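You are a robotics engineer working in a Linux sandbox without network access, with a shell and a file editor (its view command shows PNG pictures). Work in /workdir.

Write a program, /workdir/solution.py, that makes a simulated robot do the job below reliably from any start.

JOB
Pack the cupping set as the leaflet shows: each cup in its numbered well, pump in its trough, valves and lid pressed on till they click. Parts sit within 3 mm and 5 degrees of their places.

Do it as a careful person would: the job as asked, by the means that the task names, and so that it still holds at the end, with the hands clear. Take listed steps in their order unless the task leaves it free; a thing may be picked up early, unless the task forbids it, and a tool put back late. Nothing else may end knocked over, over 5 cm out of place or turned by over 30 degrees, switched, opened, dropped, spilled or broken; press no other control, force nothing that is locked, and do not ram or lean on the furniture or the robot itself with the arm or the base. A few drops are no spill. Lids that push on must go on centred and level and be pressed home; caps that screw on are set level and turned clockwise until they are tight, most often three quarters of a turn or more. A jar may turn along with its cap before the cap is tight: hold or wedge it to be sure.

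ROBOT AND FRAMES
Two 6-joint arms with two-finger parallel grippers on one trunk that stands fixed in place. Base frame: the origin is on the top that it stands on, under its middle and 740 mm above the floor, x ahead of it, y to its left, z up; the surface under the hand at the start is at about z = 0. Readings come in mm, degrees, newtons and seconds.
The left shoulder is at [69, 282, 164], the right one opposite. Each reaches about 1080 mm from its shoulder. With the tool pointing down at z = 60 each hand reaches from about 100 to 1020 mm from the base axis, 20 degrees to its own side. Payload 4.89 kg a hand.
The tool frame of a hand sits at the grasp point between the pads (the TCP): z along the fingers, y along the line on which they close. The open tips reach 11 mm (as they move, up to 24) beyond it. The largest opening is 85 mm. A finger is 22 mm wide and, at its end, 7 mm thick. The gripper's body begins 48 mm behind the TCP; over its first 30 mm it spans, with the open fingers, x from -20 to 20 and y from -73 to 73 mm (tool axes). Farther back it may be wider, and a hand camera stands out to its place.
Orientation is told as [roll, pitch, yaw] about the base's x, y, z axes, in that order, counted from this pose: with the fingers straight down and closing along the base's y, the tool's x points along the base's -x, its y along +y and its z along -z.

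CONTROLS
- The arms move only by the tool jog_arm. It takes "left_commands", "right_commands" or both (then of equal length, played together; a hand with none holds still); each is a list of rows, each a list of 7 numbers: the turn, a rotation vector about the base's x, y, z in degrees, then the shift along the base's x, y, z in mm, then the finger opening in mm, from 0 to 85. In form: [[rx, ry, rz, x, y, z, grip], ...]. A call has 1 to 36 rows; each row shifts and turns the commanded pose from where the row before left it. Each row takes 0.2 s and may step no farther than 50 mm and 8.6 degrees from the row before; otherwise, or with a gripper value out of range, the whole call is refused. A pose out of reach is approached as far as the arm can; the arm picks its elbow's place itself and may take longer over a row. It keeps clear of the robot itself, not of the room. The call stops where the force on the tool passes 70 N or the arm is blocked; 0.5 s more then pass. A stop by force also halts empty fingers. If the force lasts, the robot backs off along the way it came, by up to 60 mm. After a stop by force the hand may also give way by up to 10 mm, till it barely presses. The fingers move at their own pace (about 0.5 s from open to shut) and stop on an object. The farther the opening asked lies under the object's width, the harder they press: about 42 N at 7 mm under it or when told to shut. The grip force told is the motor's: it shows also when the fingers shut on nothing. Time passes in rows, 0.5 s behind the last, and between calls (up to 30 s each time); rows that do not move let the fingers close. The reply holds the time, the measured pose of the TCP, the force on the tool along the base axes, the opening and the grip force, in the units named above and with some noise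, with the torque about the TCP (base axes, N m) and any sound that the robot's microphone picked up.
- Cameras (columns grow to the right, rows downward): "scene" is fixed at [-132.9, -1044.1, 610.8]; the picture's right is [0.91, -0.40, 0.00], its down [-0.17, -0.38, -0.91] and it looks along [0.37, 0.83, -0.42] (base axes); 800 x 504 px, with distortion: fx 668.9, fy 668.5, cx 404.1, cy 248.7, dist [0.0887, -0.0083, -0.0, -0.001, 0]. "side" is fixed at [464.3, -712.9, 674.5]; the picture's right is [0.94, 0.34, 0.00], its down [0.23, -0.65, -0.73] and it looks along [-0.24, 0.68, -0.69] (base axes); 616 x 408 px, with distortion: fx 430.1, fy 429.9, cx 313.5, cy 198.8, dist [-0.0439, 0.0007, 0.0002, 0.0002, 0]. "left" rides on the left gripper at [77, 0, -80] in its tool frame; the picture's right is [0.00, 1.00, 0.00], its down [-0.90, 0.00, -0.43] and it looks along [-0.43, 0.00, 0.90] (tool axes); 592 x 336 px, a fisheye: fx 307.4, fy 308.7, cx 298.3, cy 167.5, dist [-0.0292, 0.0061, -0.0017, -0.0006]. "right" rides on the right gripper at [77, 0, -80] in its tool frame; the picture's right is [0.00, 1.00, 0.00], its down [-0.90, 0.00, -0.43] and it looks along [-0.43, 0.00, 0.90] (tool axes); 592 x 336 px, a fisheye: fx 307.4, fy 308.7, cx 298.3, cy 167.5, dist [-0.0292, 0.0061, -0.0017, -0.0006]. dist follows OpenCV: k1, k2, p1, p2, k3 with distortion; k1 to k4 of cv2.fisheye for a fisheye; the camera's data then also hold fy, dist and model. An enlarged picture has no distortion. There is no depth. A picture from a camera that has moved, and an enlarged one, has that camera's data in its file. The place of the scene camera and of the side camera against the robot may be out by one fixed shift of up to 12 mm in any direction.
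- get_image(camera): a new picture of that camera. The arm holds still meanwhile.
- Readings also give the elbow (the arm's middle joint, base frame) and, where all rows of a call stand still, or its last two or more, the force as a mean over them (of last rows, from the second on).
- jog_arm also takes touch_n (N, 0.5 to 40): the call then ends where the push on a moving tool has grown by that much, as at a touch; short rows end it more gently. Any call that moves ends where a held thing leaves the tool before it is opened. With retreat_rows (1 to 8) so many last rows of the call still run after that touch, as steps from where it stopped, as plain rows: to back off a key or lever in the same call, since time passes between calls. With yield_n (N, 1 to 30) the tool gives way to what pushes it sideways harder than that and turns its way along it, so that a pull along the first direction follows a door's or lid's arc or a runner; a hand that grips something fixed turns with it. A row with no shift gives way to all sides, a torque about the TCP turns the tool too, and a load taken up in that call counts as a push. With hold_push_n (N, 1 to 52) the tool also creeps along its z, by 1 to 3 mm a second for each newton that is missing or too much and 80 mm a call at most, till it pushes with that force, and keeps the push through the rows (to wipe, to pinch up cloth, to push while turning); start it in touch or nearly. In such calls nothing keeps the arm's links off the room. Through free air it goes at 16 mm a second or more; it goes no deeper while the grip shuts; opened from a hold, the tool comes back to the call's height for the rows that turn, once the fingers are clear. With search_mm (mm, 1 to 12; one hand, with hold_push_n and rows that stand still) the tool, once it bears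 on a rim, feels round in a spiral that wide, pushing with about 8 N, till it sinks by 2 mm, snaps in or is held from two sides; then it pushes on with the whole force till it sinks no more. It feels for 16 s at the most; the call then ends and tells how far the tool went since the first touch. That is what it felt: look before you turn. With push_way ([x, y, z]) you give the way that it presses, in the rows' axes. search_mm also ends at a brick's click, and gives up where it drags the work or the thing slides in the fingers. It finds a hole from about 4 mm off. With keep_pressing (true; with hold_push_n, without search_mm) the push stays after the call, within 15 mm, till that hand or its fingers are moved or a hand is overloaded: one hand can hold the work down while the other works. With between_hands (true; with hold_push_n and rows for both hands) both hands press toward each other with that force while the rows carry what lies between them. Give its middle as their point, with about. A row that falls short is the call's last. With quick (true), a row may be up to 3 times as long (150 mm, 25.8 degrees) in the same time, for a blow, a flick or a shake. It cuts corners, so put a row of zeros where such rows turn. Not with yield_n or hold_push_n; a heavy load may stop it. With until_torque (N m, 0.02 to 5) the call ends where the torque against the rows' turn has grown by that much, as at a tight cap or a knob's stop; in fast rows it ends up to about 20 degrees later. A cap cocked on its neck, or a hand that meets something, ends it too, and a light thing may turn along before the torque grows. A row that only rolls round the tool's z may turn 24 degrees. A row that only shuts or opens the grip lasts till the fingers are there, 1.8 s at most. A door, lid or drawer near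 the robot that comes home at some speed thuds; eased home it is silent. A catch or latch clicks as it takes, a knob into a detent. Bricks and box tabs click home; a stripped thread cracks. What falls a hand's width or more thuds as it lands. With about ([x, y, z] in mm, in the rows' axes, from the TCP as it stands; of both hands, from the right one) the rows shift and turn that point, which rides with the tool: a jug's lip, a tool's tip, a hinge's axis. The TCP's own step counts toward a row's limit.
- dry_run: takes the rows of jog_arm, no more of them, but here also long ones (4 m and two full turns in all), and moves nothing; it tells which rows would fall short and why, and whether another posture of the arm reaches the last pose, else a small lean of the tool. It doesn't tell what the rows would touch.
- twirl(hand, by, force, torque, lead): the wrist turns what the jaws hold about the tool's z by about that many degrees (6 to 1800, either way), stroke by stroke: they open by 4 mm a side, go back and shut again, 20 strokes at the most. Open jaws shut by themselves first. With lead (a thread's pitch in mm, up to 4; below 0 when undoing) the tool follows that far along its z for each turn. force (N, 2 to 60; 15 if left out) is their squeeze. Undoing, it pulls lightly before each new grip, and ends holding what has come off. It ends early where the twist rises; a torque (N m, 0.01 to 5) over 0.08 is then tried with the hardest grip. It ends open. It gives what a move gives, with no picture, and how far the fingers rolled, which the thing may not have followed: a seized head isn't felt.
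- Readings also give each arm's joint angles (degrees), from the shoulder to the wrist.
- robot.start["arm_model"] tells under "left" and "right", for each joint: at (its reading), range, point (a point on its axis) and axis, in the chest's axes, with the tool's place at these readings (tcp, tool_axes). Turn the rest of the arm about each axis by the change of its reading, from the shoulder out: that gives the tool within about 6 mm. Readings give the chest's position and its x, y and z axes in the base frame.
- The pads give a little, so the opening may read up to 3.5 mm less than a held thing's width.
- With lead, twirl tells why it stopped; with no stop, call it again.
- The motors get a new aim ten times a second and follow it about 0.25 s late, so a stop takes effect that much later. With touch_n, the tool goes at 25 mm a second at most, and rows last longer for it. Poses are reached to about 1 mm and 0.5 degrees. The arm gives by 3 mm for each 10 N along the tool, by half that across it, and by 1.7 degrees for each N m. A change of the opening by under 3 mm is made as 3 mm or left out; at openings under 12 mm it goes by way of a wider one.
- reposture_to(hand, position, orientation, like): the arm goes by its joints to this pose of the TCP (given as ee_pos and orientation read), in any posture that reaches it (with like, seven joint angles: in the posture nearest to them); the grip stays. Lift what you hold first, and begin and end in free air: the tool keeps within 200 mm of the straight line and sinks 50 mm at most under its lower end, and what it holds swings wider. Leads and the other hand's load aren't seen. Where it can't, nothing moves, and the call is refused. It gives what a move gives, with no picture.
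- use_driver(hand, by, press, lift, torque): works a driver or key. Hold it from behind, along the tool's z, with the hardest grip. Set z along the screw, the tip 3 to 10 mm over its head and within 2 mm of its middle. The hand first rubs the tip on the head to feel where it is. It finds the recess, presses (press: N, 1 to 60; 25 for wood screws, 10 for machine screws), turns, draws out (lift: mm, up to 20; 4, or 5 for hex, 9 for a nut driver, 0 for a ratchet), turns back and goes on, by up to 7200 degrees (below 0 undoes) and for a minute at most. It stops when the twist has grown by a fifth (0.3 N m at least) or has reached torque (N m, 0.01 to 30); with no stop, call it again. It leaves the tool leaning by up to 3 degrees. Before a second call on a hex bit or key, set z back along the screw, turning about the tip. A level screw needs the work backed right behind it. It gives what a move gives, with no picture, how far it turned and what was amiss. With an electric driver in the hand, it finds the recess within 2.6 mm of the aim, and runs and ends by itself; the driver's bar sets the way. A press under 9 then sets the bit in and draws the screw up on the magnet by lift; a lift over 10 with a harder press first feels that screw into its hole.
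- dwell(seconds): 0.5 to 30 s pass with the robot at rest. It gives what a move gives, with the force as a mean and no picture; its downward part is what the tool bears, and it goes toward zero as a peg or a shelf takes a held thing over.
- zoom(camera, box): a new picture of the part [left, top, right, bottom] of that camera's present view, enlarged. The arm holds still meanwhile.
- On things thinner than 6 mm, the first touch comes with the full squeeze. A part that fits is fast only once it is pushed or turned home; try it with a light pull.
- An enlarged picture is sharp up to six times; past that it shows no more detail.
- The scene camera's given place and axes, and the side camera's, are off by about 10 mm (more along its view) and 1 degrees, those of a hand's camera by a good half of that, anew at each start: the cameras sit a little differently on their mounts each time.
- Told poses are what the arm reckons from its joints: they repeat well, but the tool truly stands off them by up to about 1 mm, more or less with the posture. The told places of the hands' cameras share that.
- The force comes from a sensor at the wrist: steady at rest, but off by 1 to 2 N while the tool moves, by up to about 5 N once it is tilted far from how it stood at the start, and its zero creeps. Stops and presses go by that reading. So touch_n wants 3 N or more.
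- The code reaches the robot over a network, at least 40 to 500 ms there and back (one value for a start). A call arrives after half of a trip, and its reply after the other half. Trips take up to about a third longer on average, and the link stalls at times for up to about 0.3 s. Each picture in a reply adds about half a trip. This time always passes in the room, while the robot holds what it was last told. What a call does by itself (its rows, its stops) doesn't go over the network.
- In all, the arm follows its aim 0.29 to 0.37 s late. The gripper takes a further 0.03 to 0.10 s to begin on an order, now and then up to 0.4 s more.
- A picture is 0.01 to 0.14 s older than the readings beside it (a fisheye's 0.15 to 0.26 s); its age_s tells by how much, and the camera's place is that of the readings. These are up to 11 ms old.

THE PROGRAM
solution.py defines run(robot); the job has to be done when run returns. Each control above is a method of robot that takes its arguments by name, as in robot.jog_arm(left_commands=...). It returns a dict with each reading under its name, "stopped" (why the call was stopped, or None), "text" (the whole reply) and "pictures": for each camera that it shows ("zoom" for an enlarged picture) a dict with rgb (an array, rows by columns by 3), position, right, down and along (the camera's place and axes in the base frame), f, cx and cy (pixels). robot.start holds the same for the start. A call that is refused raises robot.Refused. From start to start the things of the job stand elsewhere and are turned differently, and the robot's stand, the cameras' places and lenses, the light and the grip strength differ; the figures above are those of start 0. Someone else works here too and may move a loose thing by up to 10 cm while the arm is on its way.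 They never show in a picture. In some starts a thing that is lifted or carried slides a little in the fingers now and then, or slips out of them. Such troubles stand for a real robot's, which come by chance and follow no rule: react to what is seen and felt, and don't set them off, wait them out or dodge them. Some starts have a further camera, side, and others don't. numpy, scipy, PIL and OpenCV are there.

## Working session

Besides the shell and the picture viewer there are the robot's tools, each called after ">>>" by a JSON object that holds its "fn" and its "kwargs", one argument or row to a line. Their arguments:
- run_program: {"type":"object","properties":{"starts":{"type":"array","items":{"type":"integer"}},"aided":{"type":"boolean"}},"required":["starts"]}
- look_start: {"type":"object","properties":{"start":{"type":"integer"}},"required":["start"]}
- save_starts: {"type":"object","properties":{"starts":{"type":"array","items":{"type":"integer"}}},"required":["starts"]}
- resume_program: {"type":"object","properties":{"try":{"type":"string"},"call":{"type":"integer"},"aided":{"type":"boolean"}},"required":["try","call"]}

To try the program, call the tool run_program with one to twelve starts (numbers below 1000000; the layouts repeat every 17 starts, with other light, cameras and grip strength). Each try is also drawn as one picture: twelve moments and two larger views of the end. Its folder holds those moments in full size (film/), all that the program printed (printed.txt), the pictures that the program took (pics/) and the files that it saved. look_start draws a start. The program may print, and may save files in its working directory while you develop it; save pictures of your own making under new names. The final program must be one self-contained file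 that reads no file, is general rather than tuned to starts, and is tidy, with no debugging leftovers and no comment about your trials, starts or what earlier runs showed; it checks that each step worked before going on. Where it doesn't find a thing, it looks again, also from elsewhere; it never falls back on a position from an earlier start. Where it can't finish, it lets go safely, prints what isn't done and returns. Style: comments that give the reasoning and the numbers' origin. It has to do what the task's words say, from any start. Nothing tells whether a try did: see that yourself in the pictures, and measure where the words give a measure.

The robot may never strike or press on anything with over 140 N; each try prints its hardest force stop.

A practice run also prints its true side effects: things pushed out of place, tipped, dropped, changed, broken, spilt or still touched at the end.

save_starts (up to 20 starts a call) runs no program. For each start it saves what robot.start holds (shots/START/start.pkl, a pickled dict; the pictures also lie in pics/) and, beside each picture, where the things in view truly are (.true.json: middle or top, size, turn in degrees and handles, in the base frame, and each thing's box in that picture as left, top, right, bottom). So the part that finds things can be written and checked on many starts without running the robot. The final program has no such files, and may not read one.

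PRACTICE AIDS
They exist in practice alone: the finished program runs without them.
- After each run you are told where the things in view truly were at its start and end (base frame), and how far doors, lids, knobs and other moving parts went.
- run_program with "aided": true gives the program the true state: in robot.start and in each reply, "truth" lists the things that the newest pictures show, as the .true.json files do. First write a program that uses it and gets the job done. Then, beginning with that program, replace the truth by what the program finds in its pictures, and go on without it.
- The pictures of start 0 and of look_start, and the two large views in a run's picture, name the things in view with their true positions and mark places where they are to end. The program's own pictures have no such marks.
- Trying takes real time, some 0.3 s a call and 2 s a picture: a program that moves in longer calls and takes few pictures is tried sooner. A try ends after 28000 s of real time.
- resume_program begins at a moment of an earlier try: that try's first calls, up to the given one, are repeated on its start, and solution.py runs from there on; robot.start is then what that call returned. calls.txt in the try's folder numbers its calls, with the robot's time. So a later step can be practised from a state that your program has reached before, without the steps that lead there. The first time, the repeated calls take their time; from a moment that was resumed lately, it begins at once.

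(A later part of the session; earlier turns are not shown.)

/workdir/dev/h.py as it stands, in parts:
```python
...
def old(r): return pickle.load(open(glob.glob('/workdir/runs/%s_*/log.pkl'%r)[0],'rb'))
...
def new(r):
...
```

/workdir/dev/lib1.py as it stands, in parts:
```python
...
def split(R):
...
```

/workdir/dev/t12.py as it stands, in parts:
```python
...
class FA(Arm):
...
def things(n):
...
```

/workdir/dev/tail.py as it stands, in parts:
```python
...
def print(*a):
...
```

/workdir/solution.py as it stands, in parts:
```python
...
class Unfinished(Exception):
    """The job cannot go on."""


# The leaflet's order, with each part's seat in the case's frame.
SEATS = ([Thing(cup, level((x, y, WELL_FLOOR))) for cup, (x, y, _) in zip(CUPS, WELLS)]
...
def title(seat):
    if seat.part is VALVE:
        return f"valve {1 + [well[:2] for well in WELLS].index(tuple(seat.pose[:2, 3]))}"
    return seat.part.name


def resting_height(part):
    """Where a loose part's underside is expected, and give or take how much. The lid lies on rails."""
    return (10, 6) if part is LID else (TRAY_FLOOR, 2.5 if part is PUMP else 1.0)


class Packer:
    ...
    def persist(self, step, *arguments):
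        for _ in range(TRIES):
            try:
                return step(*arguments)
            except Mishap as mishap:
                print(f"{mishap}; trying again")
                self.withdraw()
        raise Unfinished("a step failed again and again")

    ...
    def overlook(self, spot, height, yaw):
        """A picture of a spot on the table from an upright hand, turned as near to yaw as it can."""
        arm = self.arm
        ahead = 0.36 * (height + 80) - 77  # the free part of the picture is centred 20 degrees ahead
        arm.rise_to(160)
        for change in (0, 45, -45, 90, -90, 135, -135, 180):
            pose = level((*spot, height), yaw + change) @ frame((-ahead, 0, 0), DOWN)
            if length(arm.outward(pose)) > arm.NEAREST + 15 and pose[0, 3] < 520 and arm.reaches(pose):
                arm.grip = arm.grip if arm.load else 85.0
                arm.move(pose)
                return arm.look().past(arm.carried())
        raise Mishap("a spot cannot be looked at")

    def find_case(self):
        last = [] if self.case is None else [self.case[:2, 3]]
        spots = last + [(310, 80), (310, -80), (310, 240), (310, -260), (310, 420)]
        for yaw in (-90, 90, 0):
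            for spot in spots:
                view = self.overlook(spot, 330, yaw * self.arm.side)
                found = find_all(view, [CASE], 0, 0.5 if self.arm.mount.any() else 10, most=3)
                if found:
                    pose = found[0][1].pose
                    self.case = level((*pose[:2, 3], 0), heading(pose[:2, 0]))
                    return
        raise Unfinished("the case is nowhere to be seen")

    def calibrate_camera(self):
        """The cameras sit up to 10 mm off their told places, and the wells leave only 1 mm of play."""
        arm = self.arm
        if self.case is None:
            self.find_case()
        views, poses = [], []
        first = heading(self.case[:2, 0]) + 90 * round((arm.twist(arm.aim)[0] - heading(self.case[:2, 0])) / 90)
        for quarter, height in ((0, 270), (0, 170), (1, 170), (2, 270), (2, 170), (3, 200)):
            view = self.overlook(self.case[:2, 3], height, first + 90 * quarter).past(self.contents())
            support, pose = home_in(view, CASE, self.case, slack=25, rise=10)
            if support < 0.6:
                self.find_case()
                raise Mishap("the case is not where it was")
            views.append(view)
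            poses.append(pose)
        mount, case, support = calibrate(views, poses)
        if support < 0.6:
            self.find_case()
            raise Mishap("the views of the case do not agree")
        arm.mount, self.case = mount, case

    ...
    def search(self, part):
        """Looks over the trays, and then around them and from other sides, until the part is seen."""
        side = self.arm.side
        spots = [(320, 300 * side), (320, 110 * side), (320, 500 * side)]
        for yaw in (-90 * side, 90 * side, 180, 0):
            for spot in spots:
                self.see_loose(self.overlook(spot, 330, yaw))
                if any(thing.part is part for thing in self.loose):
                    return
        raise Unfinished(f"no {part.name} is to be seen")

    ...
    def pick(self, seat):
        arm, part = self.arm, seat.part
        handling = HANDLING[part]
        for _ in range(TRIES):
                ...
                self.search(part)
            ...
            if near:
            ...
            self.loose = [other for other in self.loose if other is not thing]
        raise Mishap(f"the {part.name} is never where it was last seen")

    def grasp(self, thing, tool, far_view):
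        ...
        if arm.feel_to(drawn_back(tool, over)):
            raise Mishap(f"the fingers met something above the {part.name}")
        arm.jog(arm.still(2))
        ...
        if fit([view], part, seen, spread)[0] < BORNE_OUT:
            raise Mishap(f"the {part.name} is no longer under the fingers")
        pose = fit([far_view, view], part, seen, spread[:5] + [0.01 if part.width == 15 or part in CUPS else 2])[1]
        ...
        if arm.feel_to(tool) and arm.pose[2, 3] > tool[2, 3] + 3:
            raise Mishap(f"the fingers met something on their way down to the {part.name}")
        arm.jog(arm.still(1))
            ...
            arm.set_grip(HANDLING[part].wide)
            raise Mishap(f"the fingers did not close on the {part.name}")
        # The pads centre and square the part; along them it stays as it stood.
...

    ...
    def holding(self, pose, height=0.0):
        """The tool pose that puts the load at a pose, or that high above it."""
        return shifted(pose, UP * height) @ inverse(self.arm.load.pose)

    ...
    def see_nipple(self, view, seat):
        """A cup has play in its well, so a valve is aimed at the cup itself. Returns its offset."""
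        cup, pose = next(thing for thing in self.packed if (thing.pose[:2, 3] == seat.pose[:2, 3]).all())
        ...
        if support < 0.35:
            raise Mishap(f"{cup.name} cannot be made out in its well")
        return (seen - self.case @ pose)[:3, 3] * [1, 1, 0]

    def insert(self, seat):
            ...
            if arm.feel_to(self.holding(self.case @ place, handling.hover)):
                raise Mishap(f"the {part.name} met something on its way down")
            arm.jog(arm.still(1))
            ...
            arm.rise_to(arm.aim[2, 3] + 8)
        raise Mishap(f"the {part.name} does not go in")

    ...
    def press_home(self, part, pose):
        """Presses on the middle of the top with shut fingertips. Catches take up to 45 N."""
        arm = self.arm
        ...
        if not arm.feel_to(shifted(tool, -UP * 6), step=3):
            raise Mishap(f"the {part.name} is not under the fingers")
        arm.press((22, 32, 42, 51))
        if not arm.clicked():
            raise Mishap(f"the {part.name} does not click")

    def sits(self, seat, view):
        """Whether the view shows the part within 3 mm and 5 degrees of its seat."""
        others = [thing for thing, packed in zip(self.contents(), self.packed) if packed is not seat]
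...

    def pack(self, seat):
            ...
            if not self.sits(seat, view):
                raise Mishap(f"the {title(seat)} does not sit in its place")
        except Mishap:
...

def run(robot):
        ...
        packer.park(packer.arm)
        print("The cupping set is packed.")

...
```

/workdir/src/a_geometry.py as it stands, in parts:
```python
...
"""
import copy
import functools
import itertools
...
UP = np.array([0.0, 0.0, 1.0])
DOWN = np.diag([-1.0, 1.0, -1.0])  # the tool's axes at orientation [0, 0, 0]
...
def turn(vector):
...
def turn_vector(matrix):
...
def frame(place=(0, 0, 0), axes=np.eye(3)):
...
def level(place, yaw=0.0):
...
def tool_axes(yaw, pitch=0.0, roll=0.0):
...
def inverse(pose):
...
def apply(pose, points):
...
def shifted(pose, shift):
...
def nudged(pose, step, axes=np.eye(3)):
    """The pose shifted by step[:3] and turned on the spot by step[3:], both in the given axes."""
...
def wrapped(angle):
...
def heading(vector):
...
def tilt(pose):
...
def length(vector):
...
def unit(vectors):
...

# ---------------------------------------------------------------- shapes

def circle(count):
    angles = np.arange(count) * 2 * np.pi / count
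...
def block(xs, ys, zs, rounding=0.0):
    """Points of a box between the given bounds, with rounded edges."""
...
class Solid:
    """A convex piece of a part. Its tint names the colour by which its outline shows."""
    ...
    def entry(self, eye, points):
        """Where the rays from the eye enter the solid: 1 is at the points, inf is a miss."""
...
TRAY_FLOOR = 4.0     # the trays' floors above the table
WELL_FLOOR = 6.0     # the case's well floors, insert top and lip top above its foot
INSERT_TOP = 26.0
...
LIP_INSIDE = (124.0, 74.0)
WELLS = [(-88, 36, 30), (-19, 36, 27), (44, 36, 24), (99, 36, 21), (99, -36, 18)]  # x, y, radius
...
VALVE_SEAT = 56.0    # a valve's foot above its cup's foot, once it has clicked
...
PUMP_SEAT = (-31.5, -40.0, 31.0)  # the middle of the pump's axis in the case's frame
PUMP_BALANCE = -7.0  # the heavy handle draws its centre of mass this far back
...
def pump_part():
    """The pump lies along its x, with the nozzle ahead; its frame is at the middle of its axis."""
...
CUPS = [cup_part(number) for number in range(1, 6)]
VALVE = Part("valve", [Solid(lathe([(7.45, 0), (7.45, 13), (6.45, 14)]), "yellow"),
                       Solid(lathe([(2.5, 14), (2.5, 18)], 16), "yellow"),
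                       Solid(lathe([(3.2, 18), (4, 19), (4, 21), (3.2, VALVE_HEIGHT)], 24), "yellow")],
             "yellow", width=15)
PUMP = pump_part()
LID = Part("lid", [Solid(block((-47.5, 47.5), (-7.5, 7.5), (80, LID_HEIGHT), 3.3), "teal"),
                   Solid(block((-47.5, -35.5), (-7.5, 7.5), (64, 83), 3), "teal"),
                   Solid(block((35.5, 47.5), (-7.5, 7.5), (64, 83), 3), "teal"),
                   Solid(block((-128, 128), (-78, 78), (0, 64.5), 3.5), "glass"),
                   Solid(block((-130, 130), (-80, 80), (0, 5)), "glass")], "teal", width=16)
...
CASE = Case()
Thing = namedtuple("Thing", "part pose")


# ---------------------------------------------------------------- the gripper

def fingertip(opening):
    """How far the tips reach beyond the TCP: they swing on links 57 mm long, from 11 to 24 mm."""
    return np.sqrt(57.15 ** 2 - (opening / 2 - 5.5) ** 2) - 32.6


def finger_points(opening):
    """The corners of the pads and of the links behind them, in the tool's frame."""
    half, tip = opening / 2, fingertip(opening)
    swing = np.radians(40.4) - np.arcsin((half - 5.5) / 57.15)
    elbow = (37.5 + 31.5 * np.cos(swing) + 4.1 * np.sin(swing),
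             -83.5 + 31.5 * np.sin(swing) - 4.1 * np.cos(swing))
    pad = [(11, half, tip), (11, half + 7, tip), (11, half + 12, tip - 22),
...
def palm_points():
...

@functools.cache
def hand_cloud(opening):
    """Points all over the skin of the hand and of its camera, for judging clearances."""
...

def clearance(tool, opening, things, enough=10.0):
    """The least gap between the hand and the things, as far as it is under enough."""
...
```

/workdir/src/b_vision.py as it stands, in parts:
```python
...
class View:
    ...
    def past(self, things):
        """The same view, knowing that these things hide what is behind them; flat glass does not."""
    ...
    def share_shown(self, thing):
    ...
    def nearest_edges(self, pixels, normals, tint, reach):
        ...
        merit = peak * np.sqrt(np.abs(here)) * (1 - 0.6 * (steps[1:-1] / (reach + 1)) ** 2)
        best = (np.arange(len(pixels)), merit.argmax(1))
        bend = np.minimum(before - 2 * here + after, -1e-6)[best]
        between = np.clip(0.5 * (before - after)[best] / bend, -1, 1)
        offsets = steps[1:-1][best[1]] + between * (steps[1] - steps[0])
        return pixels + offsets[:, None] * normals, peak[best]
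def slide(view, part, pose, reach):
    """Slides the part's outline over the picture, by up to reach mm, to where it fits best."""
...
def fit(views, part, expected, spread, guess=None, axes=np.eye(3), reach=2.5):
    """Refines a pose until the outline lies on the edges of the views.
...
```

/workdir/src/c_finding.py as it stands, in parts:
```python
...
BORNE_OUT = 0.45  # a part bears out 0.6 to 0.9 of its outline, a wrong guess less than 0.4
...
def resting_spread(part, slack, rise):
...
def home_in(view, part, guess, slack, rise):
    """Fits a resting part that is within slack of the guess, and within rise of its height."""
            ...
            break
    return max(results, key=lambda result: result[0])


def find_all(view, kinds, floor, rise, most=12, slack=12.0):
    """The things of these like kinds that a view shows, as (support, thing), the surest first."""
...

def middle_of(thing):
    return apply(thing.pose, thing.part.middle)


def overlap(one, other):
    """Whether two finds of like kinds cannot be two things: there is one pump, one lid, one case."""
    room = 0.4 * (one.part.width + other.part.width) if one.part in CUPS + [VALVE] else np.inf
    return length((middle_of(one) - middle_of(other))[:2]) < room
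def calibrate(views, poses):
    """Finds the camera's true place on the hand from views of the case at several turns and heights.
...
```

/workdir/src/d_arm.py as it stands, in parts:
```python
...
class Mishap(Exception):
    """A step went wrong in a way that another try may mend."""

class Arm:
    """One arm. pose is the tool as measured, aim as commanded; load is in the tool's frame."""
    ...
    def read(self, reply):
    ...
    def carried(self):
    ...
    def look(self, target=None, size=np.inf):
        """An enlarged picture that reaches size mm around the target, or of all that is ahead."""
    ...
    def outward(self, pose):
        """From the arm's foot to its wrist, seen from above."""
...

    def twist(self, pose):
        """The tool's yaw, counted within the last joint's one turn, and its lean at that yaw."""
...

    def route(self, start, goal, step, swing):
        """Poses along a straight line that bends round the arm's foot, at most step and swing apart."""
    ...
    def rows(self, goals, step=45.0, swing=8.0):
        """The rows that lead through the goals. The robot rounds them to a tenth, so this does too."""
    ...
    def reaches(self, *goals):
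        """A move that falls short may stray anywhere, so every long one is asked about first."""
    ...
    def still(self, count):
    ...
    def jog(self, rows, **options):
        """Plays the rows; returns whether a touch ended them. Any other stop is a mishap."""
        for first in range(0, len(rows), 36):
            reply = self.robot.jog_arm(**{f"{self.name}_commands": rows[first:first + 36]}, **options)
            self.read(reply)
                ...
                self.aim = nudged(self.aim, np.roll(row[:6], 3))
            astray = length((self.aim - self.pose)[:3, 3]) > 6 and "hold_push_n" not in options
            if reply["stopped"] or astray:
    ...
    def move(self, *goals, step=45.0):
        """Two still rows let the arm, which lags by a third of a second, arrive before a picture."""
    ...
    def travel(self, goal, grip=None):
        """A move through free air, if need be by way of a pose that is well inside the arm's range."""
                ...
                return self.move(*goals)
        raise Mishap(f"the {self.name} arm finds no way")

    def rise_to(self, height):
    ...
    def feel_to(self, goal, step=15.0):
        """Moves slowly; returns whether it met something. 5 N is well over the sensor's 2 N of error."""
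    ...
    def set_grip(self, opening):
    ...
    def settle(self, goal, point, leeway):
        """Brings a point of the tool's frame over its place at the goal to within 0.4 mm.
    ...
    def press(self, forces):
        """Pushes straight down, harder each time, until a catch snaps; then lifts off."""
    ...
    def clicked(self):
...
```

View /workdir/view/a.png

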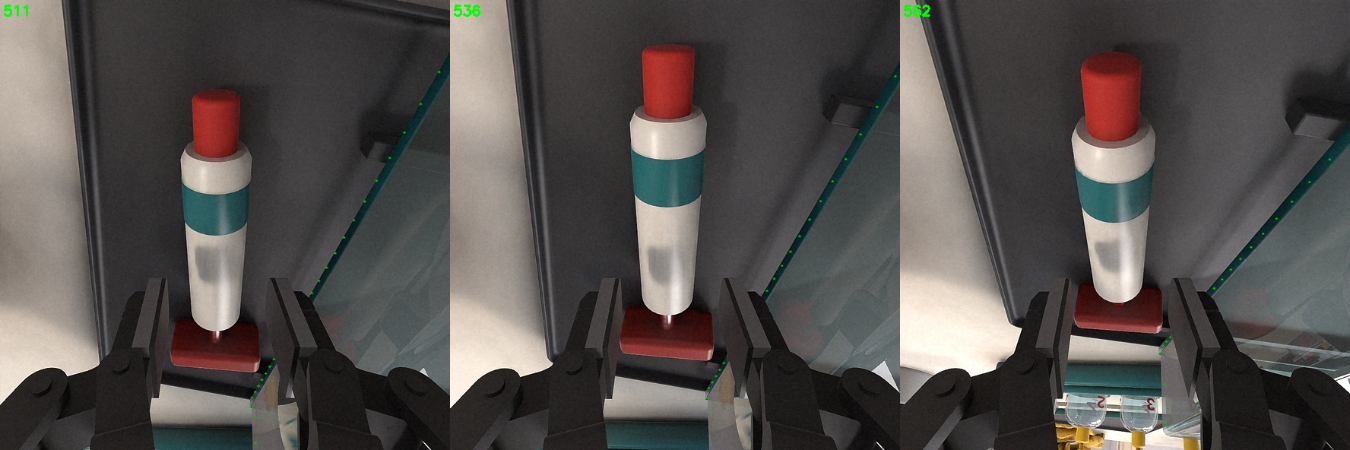

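```bash
cd /workdir; cp -r src dev/src_v1; python - <<'EOF'
p='src/a_geometry.py'; s=open(p).read()
a=s.index('@functools.cache\ndef hand_cloud'); b=s.index('def clearance')
s=s[:a]+'''CAMERA_POINTS = block((40, 100), (-25, 25), (-110, -68))


@functools.cache
def hand_cloud(opening):
    """Points all over the skin of the hand and of its camera, for judging clearances."""
    cloud = []
    for corners in finger_points(opening) + palm_points() + [CAMERA_POINTS]:
        pitch = 4 if corners[:, 2].max() > -50 else 9
        ticks = [np.linspace(low, high, int((high - low) / pitch) + 2)
                 for low, high in zip(corners.min(0), corners.max(0))]
        grid = np.array(list(itertools.product(*ticks)))
        planes = Solid(corners).planes
        heights = grid @ planes[:, :3].T + planes[:, 3]
        height = heights.max(1)
        on_skin = grid - height[:, None] * planes[heights.argmax(1), :3]
        cloud += [corners, on_skin[(height < 0.1) & (height > -0.8 * pitch)]]
    return np.vstack(cloud)


'''+s[b:]
s=s.replace('''PUMP = pump_part()''','''ROUND = CUPS + [VALVE]
PUMP = pump_part()''')
s=s.replace('''Thing = namedtuple("Thing", "part pose")
''','''Thing = namedtuple("Thing", "part pose")


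def middle_of(thing):
    return apply(thing.pose, thing.part.middle)


def is_lying(thing):
    return thing.part in ROUND and tilt(thing.pose) > 45


def lying(part, yaw):
    """A round part on its side, with its middle over the origin, its top towards yaw and its x down."""
    axes = turn(UP * yaw) @ turn([0, 90 if part is VALVE else 92, 0])  # a cup's ring props up its foot
    return frame([*-(axes @ part.middle)[:2], -(part.points @ axes[2]).min()], axes)
''')
open(p,'w').write(s)
p='src/c_finding.py'; s=open(p).read()
s=s.replace('''def middle_of(thing):
    return apply(thing.pose, thing.part.middle)


''','').replace("one.part in CUPS + [VALVE]","one.part in ROUND")
open(p,'w').write(s)

p='src/d_arm.py'; s=open(p).read()
a=s.index('    def twist'); b=s.index('    def route')
s=s[:a]+'''    def bearing(self, pose):
        """The heading of the arm's plane; the wrist stands 133 mm beside it."""
        out = self.outward(pose)
        return heading(out) + self.side * np.degrees(np.arcsin(min(1, 133 / length(out))))

    def wrist_height(self, pose):
        """Of the wrist's lower joint: the next one is 100 mm from the centre, and sinks as the tool points out."""
        fingers = turn(-UP * self.bearing(pose)) @ pose[:3, 2]
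        return apply(pose, [0, 0, -self.WRIST])[2] - 100 * max(0, unit(fingers[[0, 2]])[0])

    def twist(self, pose):
        """The tool's yaw, counted within the last joint's one turn, and its lean at that yaw."""
        quaternion = Rotation.from_matrix(pose[:3, :3] @ DOWN).as_quat()
        yaw, middle = np.degrees(2 * np.arctan2(quaternion[2], quaternion[3])), self.bearing(pose)
        return middle + wrapped(yaw - middle), turn_vector(turn(-UP * yaw) @ pose[:3, :3] @ DOWN)

'''+s[b:]
s=s.replace('''astray = length((self.aim - self.pose)[:3, 3]) > 6 and''','''astray = length((self.aim - self.pose)[:3, 3]) > 12 and''')
s=s.replace('''class Arm:''','''class NoRoom(Mishap):
    """This arm cannot get at something; the other one might."""


class Arm:''')
s=s.replace('''raise Mishap(f"the {self.name} arm finds no way")''','''raise NoRoom(f"the {self.name} arm finds no way")''')
open(p,'w').write(s)
EOF
cat > src/e_grips.py <<'EOF'


# ---------------------------------------------------------------- ways of holding

# tips:  the height in the part's frame to which the pads' lowest corner comes
# wide, shut, free: openings to come down over it, to grip it (7 mm under is the full grip), to let go
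# depth: how far it sinks from the rim of its place to its seat
# drop:  how far over its seat it may be let go, so that the fingers stay off the case
# play:  how far over its seat it may stop and yet be in; on the rim it stops at depth
# hover: its height over the seat for the last look, which has to show the place under it
Handling = namedtuple("Handling", "tips wide shut free depth drop play hover")
HANDLING = {VALVE: Handling(2.5, 31, 8.5, 27, 8, 0, 6, 36),
            PUMP: Handling(-8, 37, 18, 35, 9, 6, 7.5, 26),
            LID: Handling(70, 40, 0, 40, 8, 0, 5, 18),
            **{cup: Handling(22, cup.width + 16, cup.width - 8, cup.width + 6, 20, 9, 13, 34) for cup in CUPS}}
HALF_PAD = 11.0


def symmetries(part):
    """The turns about its z that leave a part looking the same."""
    step = 360 if part is PUMP else 180 if part is LID else 15
    return [level((0, 0, 0), yaw) for yaw in range(0, 360, step)]


def spins(thing):
    """The turns about its z by which one grip on a resting thing gives others as good."""
    return [np.eye(4)] if is_lying(thing) else symmetries(thing.part)


def upright_grips(part):
    """A lean takes the wrist away from the arm's own foot, or the hand away from a neighbour."""
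    for pitch in (0, -10, 10, -20, 20, 30, 40):
        axes = tool_axes(0, pitch)
        sine = axes[0, 2]  # a leaning pad reaches deepest with one corner, so that goes near the middle
        yield 0.15 * abs(pitch), (16 * sine, 0, HANDLING[part].tips + HALF_PAD * abs(sine)), axes


def lying_grips(part):
    """Leaning 35 to 55 degrees over a fallen part's top, the hand can stand it up; else only turn it."""
    # The pads' lower corner stays 2.5 mm off the floor, and lies well up the straight part of the wall.
    corner = np.array([min(part.width / 2 - 2.5, 12), 0, 10 if part is VALVE else 28])
    for yaw, pitch in ((0, -35), (180, 55), (0, -60), (180, 70), (0, -80), (180, 110), (180, 130)):
        axes = tool_axes(yaw, pitch)
        yield 0, corner - HALF_PAD * axes[:, 0] * np.sign(axes[0, 0]), axes


def pump_grips():
    pads = np.vstack(finger_points(PUMP.width)[:2]) - UP * fingertip(PUMP.width)
    for yaw, pitch, roll, along in itertools.product((0, 180), (0, -12, 12, -25, 25, -33, 33, 40, 46),
                                                     (0, -6, 6, -12, 12, -20, 20), (0, -8, 8, -14, 14)):
        axes = tool_axes(yaw, pitch, roll)
        # The tips must pass the barrel's widest, whatever that asks of the pads' corners.
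        beyond = max(1.5, (HANDLING[PUMP].tips - (pads @ axes[2]).min()) / axes[2, 2])
        # Held far from its centre of mass, it swings. Leaning pads bear on their lower half.
        tips = np.array([PUMP_BALANCE + along + 9 * axes[0, 2], 0, 0]) + axes[:, 2] * beyond
        yield 0.15 * abs(pitch) + 0.4 * abs(roll) + 0.25 * abs(along), tips, axes


def grips(thing):
    """Tool poses in the thing's frame, each with a cost for straying from the upright, centred grip."""
    part = thing.part
    styles = pump_grips() if part is PUMP else lying_grips(part) if is_lying(thing) else upright_grips(part)
    return [(cost, frame(tips - axes[:, 2] * fingertip(part.width), axes)) for cost, tips, axes in styles]


def drawn_back(tool, rise):
    """The tool drawn back along its fingers until it is that much higher."""
    return shifted(tool, tool[:3, 2] * rise / tool[2, 2])


def awkwardness(arm, tool, opening, obstacles):
    """The cost of a tool pose among obstacles; infinite where the hand or the arm has no room."""
    radial = length(arm.outward(tool))
    bulk = apply(tool, np.vstack(palm_points() + [CAMERA_POINTS]))
    # The leaflet leans away at 54 degrees, from x = 490 at the nearest.
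    leaflet = (bulk[:, 0] - 490 - bulk[:, 2] / np.tan(np.radians(54))).max()
    # The trays' rims are 14 mm high; the wrist's joints are 60 mm in radius and must pass over a cup.
    if radial < arm.NEAREST or bulk[:, 2].min() < 20 or arm.wrist_height(tool) < 140 or leaflet > 25:
        return np.inf
    gap = clearance(tool, opening, obstacles)
    if gap < 0.5:
        return np.inf
    swing = abs(arm.twist(tool)[0] - arm.twist(arm.aim)[0])
    return 30 / gap + 0.2 * max(0, 280 - radial) + 0.2 * max(0, leaflet + 20) + 0.01 * swing
EOF
cat > src/f_job.py <<'EOF'


# ---------------------------------------------------------------- the job

class Unfinished(Exception):
    """The job cannot go on."""


# The leaflet's order, with each part's seat in the case's frame.
SEATS = ([Thing(cup, level((x, y, WELL_FLOOR))) for cup, (x, y, _) in zip(CUPS, WELLS)]
         + [Thing(VALVE, level((x, y, WELL_FLOOR + VALVE_SEAT))) for x, y, _ in WELLS]
         + [Thing(PUMP, level(PUMP_SEAT)), Thing(LID, level((0, 0, INSERT_TOP)))])
CLEAR = 104.0  # a carried part's height: over the valves in the case, whose tops are at 84
TRIES = 8


def title(seat):
    if seat.part is VALVE:
        return f"valve {1 + [well[:2] for well in WELLS].index(tuple(seat.pose[:2, 3]))}"
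    return seat.part.name


def resting_height(part):
    """Where a loose part's underside is expected, and give or take how much. The lid lies on rails."""
    return (10, 6) if part is LID else (TRAY_FLOOR, 1.0 if part is VALVE else 2.0)


def underside(thing):
    return apply(thing.pose, thing.part.points)[:, 2].min()


class Packer:
    """The right arm packs the cups and valves, the left one the pump and the lid, where they can."""

    def __init__(self, robot):
        self.left, self.right = Arm(robot, "left"), Arm(robot, "right")
        self.arm = None     # the one at work
        self.case = None    # its pose, as last seen
        self.packed = []    # the seats that are filled
        self.loose = []     # the things seen lying about
        self.homes = {}     # for each part, the place where it was taken up: that is free and flat
        self.begun = None   # the seat that was last worked at
        self.upset = False  # whether something may have fallen

    def pack_all(self):
        self.park(self.right)
        for arm in (self.left, self.right):
            self.hand_over(arm)
            self.persist(self.calibrate_camera)
        for seat in SEATS:
            self.hand_over(self.right if seat.part in ROUND else self.left)
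            self.persist(self.pack, seat)

    def persist(self, step, *arguments):
        """Repeats a step until it works. Each try begins with an empty hand, high over the table."""
        swap = False
        for attempt in range(TRIES):
            try:
                if attempt:
                    self.empty_hand()
                if swap:
                    self.hand_over(self.left if self.arm is self.right else self.right)
                return step(*arguments)
            except Mishap as mishap:
                print(f"Setback: {mishap}.")
                self.upset, swap = True, isinstance(mishap, NoRoom) and bool(arguments)
        raise Unfinished("a step failed again and again")

    def empty_hand(self):
        self.arm.rise_to(220)
        if self.arm.load:
            self.put_back()

    def park(self, arm):
        """Stretched up and turned inward, an arm has its shoulder and its hand out of the other's way."""
        arm.rise_to(240)
        arm.travel(frame((430, 215 * arm.side, 950), tool_axes(0, -90)), grip=85)

    def hand_over(self, arm):
        if arm is not self.arm:
            if self.arm:
                self.park(self.arm)
            self.arm = arm
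            arm.travel(frame((400, 250 * arm.side, 330), DOWN))

    def leave(self):
        """Ends with the hands empty and clear. A load with nowhere to go is lowered until it rests."""
        arm = self.arm
        with contextlib.suppress(Mishap):
            self.empty_hand()
        with contextlib.suppress(Mishap):
            if arm.load:
                arm.feel_to(shifted(arm.aim, -UP * arm.aim[2, 3]))
                self.let_go()
            self.park(arm)

    # ---- looking

    def contents(self):
        return [Thing(part, self.case @ pose) for part, pose in self.packed]

    def fixtures(self):
        return [Thing(CASE, self.case)] + self.contents()

    def overlook(self, spot, height, yaw):
        """A picture of a spot on the table from an upright hand, turned as near to yaw as it can."""
        arm = self.arm
        ahead = 0.36 * (height + 80) - 77  # the free part of the picture is centred 20 degrees ahead
        arm.rise_to(160)
        for change in (0, 45, -45, 90, -90, 135, -135, 180):
            pose = level((*spot, height), yaw + change) @ frame((-ahead, 0, 0), DOWN)
            if length(arm.outward(pose)) > arm.NEAREST + 15 and pose[0, 3] < 520 and arm.reaches(pose):
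                arm.grip = arm.grip if arm.load else 85.0
                arm.move(pose)
                return arm.look().past(arm.carried())
        raise NoRoom("a spot cannot be looked at")

    def sweep(self, spots, height, yaws):
        """Pictures of those spots that the arm can look at, from one side after the other."""
        for yaw, spot in itertools.product(yaws, spots):
            with contextlib.suppress(NoRoom):
                yield self.overlook(spot, height, yaw * self.arm.side)

    def find_case(self):
        last = [] if self.case is None else [self.case[:2, 3]]
        for view in self.sweep(last + [(310, y) for y in (80, -80, 240, -260, 420)], 330, (-90, 90, 0)):
            for _, (_, pose) in find_all(view, [CASE], 0, 0.5 if self.arm.mount.any() else 10, most=3):
                self.case = level((*pose[:2, 3], 0), heading(pose[:2, 0]))
                return
        raise Unfinished("the case is nowhere to be seen")

    def calibrate_camera(self):
        """The cameras sit up to 10 mm off their told places, and the wells leave only 1 mm of play."""
        arm = self.arm
        if self.case is None:
            self.find_case()
        views, poses = [], []
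        square = heading(self.case[:2, 0])
        first = square + 90 * round((arm.twist(arm.aim)[0] - square) / 90)
        for quarter, height in ((0, 270), (0, 170), (1, 170), (2, 270), (2, 170), (3, 200)):
            view = self.overlook(self.case[:2, 3], height, first + 90 * quarter)
            support, pose = home_in(view, CASE, self.case, slack=25, rise=10)
            if support < 0.6:
                self.find_case()
                raise Mishap("the case is not where it was")
            views.append(view)
            poses.append(pose)
        mount, case, support = calibrate(views, poses)
        if support < 0.6:
            self.find_case()
            raise Mishap("the views of the case do not agree")
        arm.mount, self.case = mount, case

    def see_case(self, view):
        """Brings the case's pose up to date; if it has been moved far, finds it anew."""
        view = view.past(self.contents() + self.arm.carried())
        spread = [3, 3, 0.2, 0.03, 0.03, 1.5]
        support, pose = fit([view], CASE, self.case, spread)
        if support < 0.75:
            guess = slide(view, CASE, self.case, 15)[1]
            rough = fit([view], CASE, guess, spread, reach=6)[1]
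            support, pose = best([(support, pose), fit([view], CASE, guess, spread, rough)])
        if support < 0.5:
            self.arm.rise_to(220)
            self.find_case()
            raise Mishap("the case is not where it was")
        self.case = level((*pose[:2, 3], 0), heading(pose[:2, 0]))

    def see_loose(self, view, part):
        """Notes the loose things of a part's tray that a view shows, and forgets those that are gone."""
        view = view.past(self.contents())
        for kinds in (CUPS, [VALVE]) if part in ROUND else ([PUMP], [LID]):
            floor, rise = resting_height(kinds[0])
            found = find_all(view.past([Thing(CASE, self.case)]), kinds, floor, rise, fallen=self.upset)
            seen = [thing for _, thing in found if not self.in_case(thing)]
            if self.upset:
                found = find_all(view, kinds, INSERT_TOP, 3 * rise, fallen=True)
                seen += [thing for _, thing in found if self.in_case(thing)]
            self.loose = seen + [old for old in self.loose if old.part not in kinds or not (
                view.share_shown(old) > 0.9 or any(overlap(old, new) for new in seen))]

    def in_case(self, thing):
        return (np.abs(apply(inverse(self.case), middle_of(thing))[:2]) < LIP_INSIDE).all()

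    def see_load(self, view):
        """Measures how the part sits in the fingers: it may have slid down between them, or swung."""
        part, held = self.arm.load
        expected, across = view.tool @ held, view.tool[:3, 1]
        ahead = unit(np.cross(across, UP))
        axes = np.column_stack([ahead, across, np.cross(ahead, across)])
        # Too little of a valve shows to tell more than its height, but it is too light to swing.
        spread = [0.05, 0.2, 2, 0.2, 0.2, 0.2] if part is VALVE else [2, 0.2, 3, 0.2, 3, 0.2]
        support, pose = fit([view], part, expected, spread, axes=axes)
        if support < (0.4 if part is VALVE else 0.6):
            guesses = [nudged(expected, np.array([0, 0, -sag, 0, swing, 0]), axes) for sag in (0, 3, 6, 9, 12)
                       for swing in ([0] if part is VALVE else (0, -5, 5, -10, 10))]
            guesses.sort(key=lambda guess: -slide(view, part, guess, 0)[0])
            other = best(fit([view], part, guess, spread, axes=axes) for guess in guesses[:4])
            if other[0] > support + 0.1:
                support, pose = other
        if support > 0.4:
            self.arm.load = Thing(part, inverse(view.tool) @ pose)
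        elif part is not VALVE:
            raise Mishap(f"the {part.name} has shifted too far in the fingers")

    def see_nipple(self, view, seat):
        """A cup has play in its well, so a valve is aimed at the cup itself. Returns its offset."""
        cup, pose = next(thing for thing in self.packed if (thing.pose[:2, 3] == seat.pose[:2, 3]).all())
        view = view.past([Thing(CASE, self.case)] + self.arm.carried())
        support, seen = fit([view], cup, self.case @ pose, [1.5, 1.5, 0.1, 0.05, 0.05, 1])
        if support < 0.35:
            raise Mishap(f"{cup.name} cannot be made out in its well")
        return (seen - self.case @ pose)[:3, 3] * [1, 1, 0]

    def sits(self, seat, view):
        """Whether the view shows the part within 3 mm and 5 degrees of its seat."""
        expected = self.case @ seat.pose
        if seat.part is not LID:
            self.see_case(view.past([Thing(seat.part, expected)]))
        view = view.past(self.fixtures() if seat.part in CUPS else [])
        expected = self.case @ seat.pose
        support, pose = fit([view], seat.part, expected, [2, 2, 0.7, 1, 1, 2])
        slant = tilt(pose) if seat.part in ROUND else length(turn_vector(pose @ inverse(expected)))
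        return support > 0.4 and length((pose - expected)[:3, 3]) < 3 and slant < 5

    # ---- picking

    def search(self, part):
        """Looks over the part's tray, then all around for where it may have fallen, at last from near."""
        side = -1 if part in ROUND else 1
        tray = [(320, y * side) for y in (300, 110, 500)]
        around = tray + [(320, y * side) for y in (-80, -270)]
        near = [(x, y * side) for y in range(600, -400, -150) for x in (220, 420)]
        for spots, height, yaws in ((tray, 330, [-90]), (around, 330, [90, 180, 0]), (near, 200, [-90, 90])):
            for view in self.sweep(spots, height, yaws):
                self.see_loose(view, part)
                if any(thing.part is part for thing in self.loose):
                    return
            self.upset = True
        raise Unfinished(f"no {part.name} is to be seen")

    def seat_places(self, seat):
        """The poses in which a part may be set into its seat, each with an extra cost."""
        return [(0, self.case @ seat.pose @ spin) for spin in symmetries(seat.part)]

    def spare_places(self, part):
        """Back where it came from; if a fallen part cannot be stood up, then laid so that it can."""
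        home = self.homes[part]
        places = [(0, home @ spin) for spin in symmetries(part)]
        if part in ROUND:
            places.append((100, shifted(lying(part, heading(home[:2, 3] - self.arm.foot)), home[:3, 3])))
        return places

    def rank_places(self, part, grip, places, obstacles):
        """The places at which the hand has room with this grip, as (cost, pose), the best first."""
        handling = HANDLING[part]
        tools = [shifted(pose, UP * (handling.drop + 1)) @ grip for _, pose in places]
        costs = [(extra + awkwardness(self.arm, tool, handling.free, obstacles), pose)
                 for (extra, pose), tool in zip(places, tools)]
        return sorted((entry for entry in costs if entry[0] < np.inf), key=first)

    def choose_grip(self, thing, places):
        """The grip, in the thing's frame, with the most room both where it lies and where it is to go."""
        arm, (part, pose) = self.arm, thing
        obstacles = self.fixtures() + [other for other in self.loose if other is not thing]
        options = []
        for cost, grip in grips(thing):
            turned = [spin @ grip for spin in spins(thing)]
            costs = [awkwardness(arm, pose @ g, HANDLING[part].wide, obstacles) for g in turned]
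            if min(costs) < np.inf:
                for there, _ in self.rank_places(part, grip, places, obstacles)[:1]:
                    options += [(cost + here + there, g) for here, g in zip(costs, turned) if here < np.inf]
        for _, grip in sorted(options, key=first)[:80]:
            if arm.reaches(drawn_back(pose @ grip, 110), pose @ grip, shifted(pose @ grip, UP * 110)):
                return grip
        self.forget(thing)
        raise NoRoom(f"the {arm.name} hand has no room to grip the {part.name}")

    def forget(self, thing):
        self.loose = [other for other in self.loose if other is not thing]

    def pick(self, seat):
        """Takes up a part for the seat. One that has fallen over is first stood up."""
        arm, part = self.arm, seat.part
        wide = HANDLING[part].wide
        for _ in range(TRIES):
            if not any(thing.part is part for thing in self.loose):
                self.search(part)
            thing = min((thing for thing in self.loose if thing.part is part),
                        key=lambda thing: (is_lying(thing), length(middle_of(thing) - self.case[:3, 3])))
            self.homes.setdefault(part, level((*middle_of(thing)[:2], underside(thing))))
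            grip = self.choose_grip(thing, self.spare_places(part) if is_lying(thing) else self.seat_places(seat))
            arm.rise_to(140)
            arm.travel(drawn_back(thing.pose @ grip, 110), wide)
            # It, or a neighbour, may have been moved while the hand was on its way.
            view = arm.look(middle_of(thing))
            self.forget(thing)
            self.see_loose(view, part)
            for seen in [new for new in self.loose if new.part is part]:
                turns = [seen.pose @ spin @ grip for spin in spins(seen)]
                tool = min(turns, key=lambda tool: length(turn_vector(tool @ inverse(arm.aim))))
                others = self.fixtures() + [other for other in self.loose if other is not seen]
                if (length(middle_of(seen) - middle_of(thing)) < 8 and clearance(tool, wide, others) > 0
                        and length(turn_vector(tool @ inverse(arm.aim))) < 10):
                    self.forget(seen)
                    self.grasp(seen, tool, view)
                    if not is_lying(seen):
                        return
                    self.put_back()
                    break
        raise Mishap(f"the {part.name} is never where it was last seen")

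    def reach_round(self, thing, tool, far_view):
        """Brings the open fingers down round the thing. Returns its pose and the tool's, as then known."""
        arm, (part, seen) = self.arm, thing
        grip = inverse(seen) @ tool
        # A last look from just over its top: it must still be there, and two views tell its height.
        over = apply(seen, part.points)[:, 2].max() + 14 - apply(tool, UP * fingertip(part.width))[2]
        if arm.feel_to(drawn_back(tool, over)):
            raise Mishap(f"the fingers met something above the {part.name}")
        arm.jog(arm.still(2))
        views = [far_view, arm.look(middle_of(thing), 2.5 * part.radius)]
        spread = resting_spread(part, 3, resting_height(part)[1])
        spread[5] = 2 if len(spins(thing)) < 3 else 0.01  # an upright round part shows no yaw
        if fit(views[1:], part, seen, spread)[0] < BORNE_OUT:
            raise Mishap(f"the {part.name} is no longer under the fingers")
        pose = fit(views, part, seen, spread)[1]
        arm.move(drawn_back(pose @ grip, over))
        if arm.feel_to(pose @ grip) and arm.pose[2, 3] > (pose @ grip)[2, 3] + 3:
            raise Mishap(f"the fingers met something on their way down to the {part.name}")
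        if part is VALVE and arm.feel_to(shifted(arm.aim, -UP * 12), step=3):
            # It is too small for the pictures to tell whether it stands on the tray or on the table.
            floor = apply(arm.pose, np.vstack(finger_points(arm.opening)))[:, 2].min()
            change = floor - underside(Thing(part, pose))
            if abs(change) > 2.5:
                spread[2] = 0.3
                pose = fit(views, part, shifted(pose, UP * change), spread, pose)[1]
            arm.move(shifted(arm.aim, UP * 4), pose @ grip, step=4)
        return pose, pose @ grip

    def grasp(self, thing, tool, far_view):
        arm, part = self.arm, thing.part
        pose, tool = self.reach_round(thing, tool, far_view)
        arm.jog(arm.still(1))
        off = inverse(arm.pose) @ tool
        arm.set_grip(HANDLING[part].shut)
        if abs(arm.opening - part.width) > 3.5:
            arm.set_grip(HANDLING[part].wide)
            raise Mishap(f"the fingers did not close on the {part.name}")
        # The pads centre and square the part; along them it stays as it stood.
        along = frame(off[:3, 3] * [1, 0, 1], turn(turn_vector(off) * [0, 1, 0]))
        arm.load = Thing(part, along @ inverse(tool) @ pose)
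        if not is_lying(thing) and not self.in_case(thing):
            self.homes[part] = pose
        arm.rise_to(arm.aim[2, 3] + CLEAR + 15 - underside(thing))
        if part is LID and arm.aim[0, 3] > 380:  # it needs 153 mm to turn, which the leaflet does not leave
            arm.travel(shifted(arm.aim, [380 - arm.aim[0, 3], 0, 0]))

    # ---- placing

    def holding(self, pose, height=0.0):
        """The tool pose that puts the load at a pose, or that high above it."""
        return shifted(pose, UP * height) @ inverse(self.arm.load.pose)

    def carry(self, places):
        """Takes the load to above the place at which the hand has the most room, and returns that."""
        arm, (part, held) = self.arm, self.arm.load
        for _, pose in self.rank_places(part, inverse(held), places, self.fixtures() + self.loose):
            above = self.holding(pose, CLEAR + 15 - underside(Thing(part, pose)))
            if arm.reaches(above, self.holding(pose)):
                arm.move(above)
                return pose
        raise NoRoom(f"the {arm.name} hand has no room to set the {part.name} down")

    def let_go(self):
        """Opens the fingers, and draws them straight up until they are clear of the part."""
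        arm = self.arm
        opening, arm.load = HANDLING[arm.load.part].free, None
        arm.set_grip(opening)
        arm.rise_to(arm.aim[2, 3] + 45)

    def put_back(self):
        arm, part = self.arm, self.arm.load.part
        pose = self.carry(self.spare_places(part))
        if arm.feel_to(self.holding(pose, 20)) or arm.feel_to(self.holding(pose, -8), step=3):
            arm.move(shifted(arm.aim, UP * 2))
        self.let_go()
        self.loose.append(Thing(part, pose))
        arm.rise_to(160)

    def aim_at(self, seat, place):
        """From just over the seat, measures the load in the fingers and the seat. Returns the seat's pose."""
        arm, part = self.arm, seat.part
        hover = self.holding(self.case @ place, HANDLING[part].hover)
        if part is VALVE:  # it would hide the nipple, if it were not held back from the camera's side
            hover = shifted(hover, -18 * unit(hover[:3, 0] * [1, 1, 0]))
        if arm.feel_to(hover):
            raise Mishap(f"the {part.name} met something on its way down")
        arm.jog(arm.still(1))
        view = arm.look(apply(self.case @ place, UP * 15), 50) if part is VALVE else arm.look()
        self.see_load(view)
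        if part is VALVE:
            return shifted(self.case @ place, self.see_nipple(view, seat))
        self.see_case(view)
        return self.case @ place

    def insert(self, seat):
        """Lowers the load into its seat. Returns the pose at which it went in."""
        arm, part = self.arm, seat.part
        handling = HANDLING[part]
        place = inverse(self.case) @ self.carry(self.seat_places(seat))
        view = arm.look()
        self.see_load(view)
        self.see_case(view)
        arm.move(self.holding(self.case @ place, CLEAR - place[2, 3]))
        # After a miss it is measured again; if it misses once more, the places around are tried.
        for x, y in ((0, 0), (0, 0), (1.5, 0), (-1.5, 0), (0, 1.5), (0, -1.5), (3, 0), (-3, 0)):
            target = self.aim_at(seat, place)
            ahead = unit(arm.aim[:3, 0] * [1, 1, 0])
            aimed = shifted(target, x * ahead + y * np.cross(UP, ahead))
            # It goes down until it rests, unless the fingers would come down on the case before that.
            stop = next((height for height in range(handling.drop) if clearance(
                self.holding(aimed, height), handling.free, self.fixtures()) > 1.5), handling.drop)
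            arm.settle(self.holding(aimed, handling.depth + 6), arm.load.pose[:3, 3], 0.3 if part is LID else 0.7)
            arm.sounds = ""
            arm.feel_to(shifted(arm.aim, UP * ((stop or -6) - handling.depth - 6)), step=3)
            if (arm.pose @ arm.load.pose - target)[2, 3] < handling.play:
                return target
            arm.rise_to(arm.aim[2, 3] + 8)
        raise Mishap(f"the {part.name} does not go in")

    def press_home(self, part, pose):
        """Presses on the middle of the top with shut fingertips. Catches take up to 45 N."""
        arm = self.arm
        top = apply(pose, UP * part.points[:, 2].max()) + UP * fingertip(0)
        tool = frame(top, tool_axes(arm.twist(arm.aim)[0]))
        if length(arm.outward(tool)) < arm.NEAREST:
            tool = frame(top + (UP + arm.aim[:3, 2]) * -fingertip(0), arm.aim[:3, :3])
        arm.travel(shifted(tool, UP * 18), grip=0)
        arm.jog(arm.still(2))
        if not arm.feel_to(shifted(tool, -UP * 6), step=3):
            raise Mishap(f"the {part.name} is not under the fingers")
        arm.press((22, 32, 42, 51))
        if not arm.clicked():
            raise Mishap(f"the {part.name} does not click")

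    def inspect(self, seat):
        spot = (self.case @ seat.pose)[:2, 3]
        return self.sits(seat, self.overlook(spot, 260 if seat.part is LID else 170, self.arm.twist(self.arm.aim)[0]))

    def pack(self, seat):
        arm, part = self.arm, seat.part
        if self.begun is seat and self.inspect(seat):  # an earlier try has left it in its place
            pose = self.case @ seat.pose
        else:
            self.pick(seat)
            self.begun, arm.sounds = seat, ""
            pose = self.insert(seat)
            self.let_go()
        if part in (VALVE, LID) and not arm.clicked():
            self.press_home(part, pose)
        if not self.inspect(seat):
            raise Mishap(f"the {title(seat)} does not sit in its place")
        self.packed.append(seat)


def run(robot):
    packer = Packer(robot)
    try:
        packer.pack_all()
        print("The cupping set is packed.")
    except (Unfinished, Mishap, robot.Refused) as reason:
        missing = [title(seat) for seat in SEATS[len(packer.packed):]]
        print(f"Not finished: {reason}. Still to pack: {', '.join(missing)}.")
    packer.leave()
EOF
python - <<'EOF'
p='/workdir/src/a_geometry.py'; s=open(p).read()
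s=s.replace("import copy\n","import contextlib\nimport copy\n")
s=s.replace('''

# ---------------------------------------------------------------- shapes''','''

def first(entry):
    return entry[0]


def best(results):
    """Of results that begin with their support, the one that the pictures bear out most."""
    return max(results, key=first)


# ---------------------------------------------------------------- shapes''')
open(p,'w').write(s)
p='/workdir/src/b_vision.py'; s=open(p).read()
s=s.replace("best = (np.arange(len(pixels)), merit.argmax(1))","chosen = (np.arange(len(pixels)), merit.argmax(1))").replace("[best]","[chosen]").replace("[best[1]]","[chosen[1]]")
open(p,'w').write(s)
p='/workdir/src/f_job.py'; s=open(p).read()
s=s.replace("first = square + 90","nearest = square + 90").replace("first + 90 * quarter","nearest + 90 * quarter")
open(p,'w').write(s)
p='/workdir/src/d_arm.py'; s=open(p).read()
s=s.replace("for first in range(0, len(rows), 36):","for chunk in (rows[i:i + 36] for i in range(0, len(rows), 36)):").replace("rows[first:first + 36]","chunk")
open(p,'w').write(s)
p='/workdir/src/c_finding.py'; s=open(p).read()
s=s.replace("    return max(results, key=lambda result: result[0])","    return best(results)").replace("def find_all(view, kinds, floor, rise, most=12, slack=12.0):","def find_all(view, kinds, floor, rise, most=12, slack=12.0, fallen=False):")
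open(p,'w').write(s)
EOF
cat > dev/t13.py <<'EOF'
exec(open('/workdir/dev/t12.py').read().split("if __name__")[0])
arm=FA('left'); 
P=Packer.__new__(Packer); P.arm=arm; P.packed=SEATS[:10]
def fmt(g,pump,case):
    t=pump@g; s=shifted(case@SEATS[10].pose@g,UP*7); e=Rotation.from_matrix(g[:3,:3]@DOWN).as_euler('xyz',degrees=True)
    return ' '.join(map(str,(e.round(0),apply(g,UP*fingertip(28)).round(1),'rad %.0f %.0f'%(length(arm.outward(t)),length(arm.outward(s))),'gap %.1f %.1f'%(clearance(t,37,P.loose[-1:]),clearance(s,35,P.fixtures())))))
for n in range(17):
    case,pump,lid=things(n); P.case=case; P.loose=[Thing(PUMP,pump),Thing(LID,lid)]
    t0=time.time(); tried=[]
    arm.reaches=lambda *a:(tried.append(inverse(pump)@a[1]) or False)
    try: P.choose_grip(P.loose[0],P.seat_places(SEATS[10]))
    except Mishap as m: pass
    print(n,len(tried),'%.1fs'%(time.time()-t0),fmt(tried[0],pump,case) if tried else '')
    if n in (1,2):
        for g in tried[1:9]: print('      ',fmt(g,pump,case))
print(len(hand_cloud(37)))
EOF
python dev/t13.py
```

```text
0 80 2.1s [ -0. -33.   0.] [-0.8  0.  -2. ] rad 290 328 gap 10.0 4.5
1 20 0.4s [ 0. 46.  0.] [-14.6   0.   -1. ] rad 262 526 gap 10.0 3.5
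       [ 0. 46.  0.] [-6.6 -0.  -1. ] rad 269 533 gap 10.0 3.5
       [ 0. 46.  0.] [-0.6  0.  -1. ] rad 274 539 gap 10.0 3.5
       [ 0. 40. -0.] [-5.7  0.  -1.1] rad 252 515 gap 10.0 4.3
       [ 0. 40. -0.] [ 0.3  0.  -1.1] rad 257 521 gap 10.0 4.3
       [ 0. 46.  0.] [-22.6   0.   -1. ] rad 255 519 gap 10.0 3.5
       [-6. 40.  0.] [-13.7  -0.2  -1.1] rad 259 496 gap 10.0 2.3
       [-6. 40.  0.] [-5.7 -0.2 -1.1] rad 265 503 gap 10.0 2.3
       [-6. 40.  0.] [ 0.3 -0.2 -1.1] rad 270 509 gap 10.0 2.3
2 24 1.4s [ 0. 40.  0.] [-5.7 -0.  -1.1] rad 279 486 gap 4.9 4.3
       [ 0. 40.  0.] [ 0.3 -0.  -1.1] rad 283 489 gap 5.7 4.3
       [ 0. 40.  0.] [-13.7  -0.   -1.1] rad 274 481 gap 3.7 4.3
       [-0. 33.  0.] [-5.2 -0.  -2. ] rad 264 472 gap 5.4 4.5
       [-0. 33.  0.] [ 0.8 -0.  -2. ] rad 267 475 gap 6.2 4.5
       [-0. 33.  0.] [-13.2  -0.   -2. ] rad 260 468 gap 4.1 4.5
       [-0. 25. -0.] [ 1.6  0.  -3.4] rad 251 460 gap 6.2 4.6
       [-0. 46. -0.] [-0.6 -0.  -1. ] rad 295 500 gap 4.2 3.5
       [-0. 46. -0.] [-6.6 -0.  -1. ] rad 291 497 gap 3.2 3.5
3 80 2.7s [  0.  12. 180.] [-3.9 -0.  -5.7] rad 307 388 gap 10.0 4.6
4 80 2.6s [  0.  12. 180.] [-3.9 -0.  -5.7] rad 281 437 gap 10.0 4.6
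5 80 2.2s [-0. 33.  0.] [-13.2   0.   -2. ] rad 294 570 gap 10.0 4.5
6 80 2.1s [ -0. -33.  -0.] [-0.8 -0.  -2. ] rad 290 385 gap 10.0 4.5
7 80 2.0s [  0.  40. 180.] [-0.3 -0.  -1.1] rad 277 384 gap 10.0 4.3
8 80 2.4s [  0.  25. 180.] [-1.6 -0.  -3.4] rad 292 610 gap 10.0 4.6
9 47 1.9s [-0. 25. -0.] [-12.4   0.   -3.4] rad 277 496 gap 4.1 4.6
10 80 3.4s [0. 0. 0.] [-7.  0. -8.] rad 279 570 gap 10.0 4.6
11 80 2.5s [ 0. 33.  0.] [-13.2  -0.   -2. ] rad 293 596 gap 10.0 4.5
12 80 2.0s [ 0. 25.  0.] [-12.4  -0.   -3.4] rad 303 635 gap 10.0 4.6
13 80 2.1s [-0. 40. -0.] [-13.7   0.   -1.1] rad 282 388 gap 10.0 4.3
14 80 2.4s [  0. -12. 180.] [-10.1   0.   -5.7] rad 301 512 gap 5.4 4.6
15 80 2.9s [  0.   0. 180.] [-7.  0. -8.] rad 272 541 gap 10.0 4.6
16 47 1.3s [ 6. 33.  0.] [-12.7   0.2  -1.3] rad 285 560 gap 10.0 3.1
3092
```

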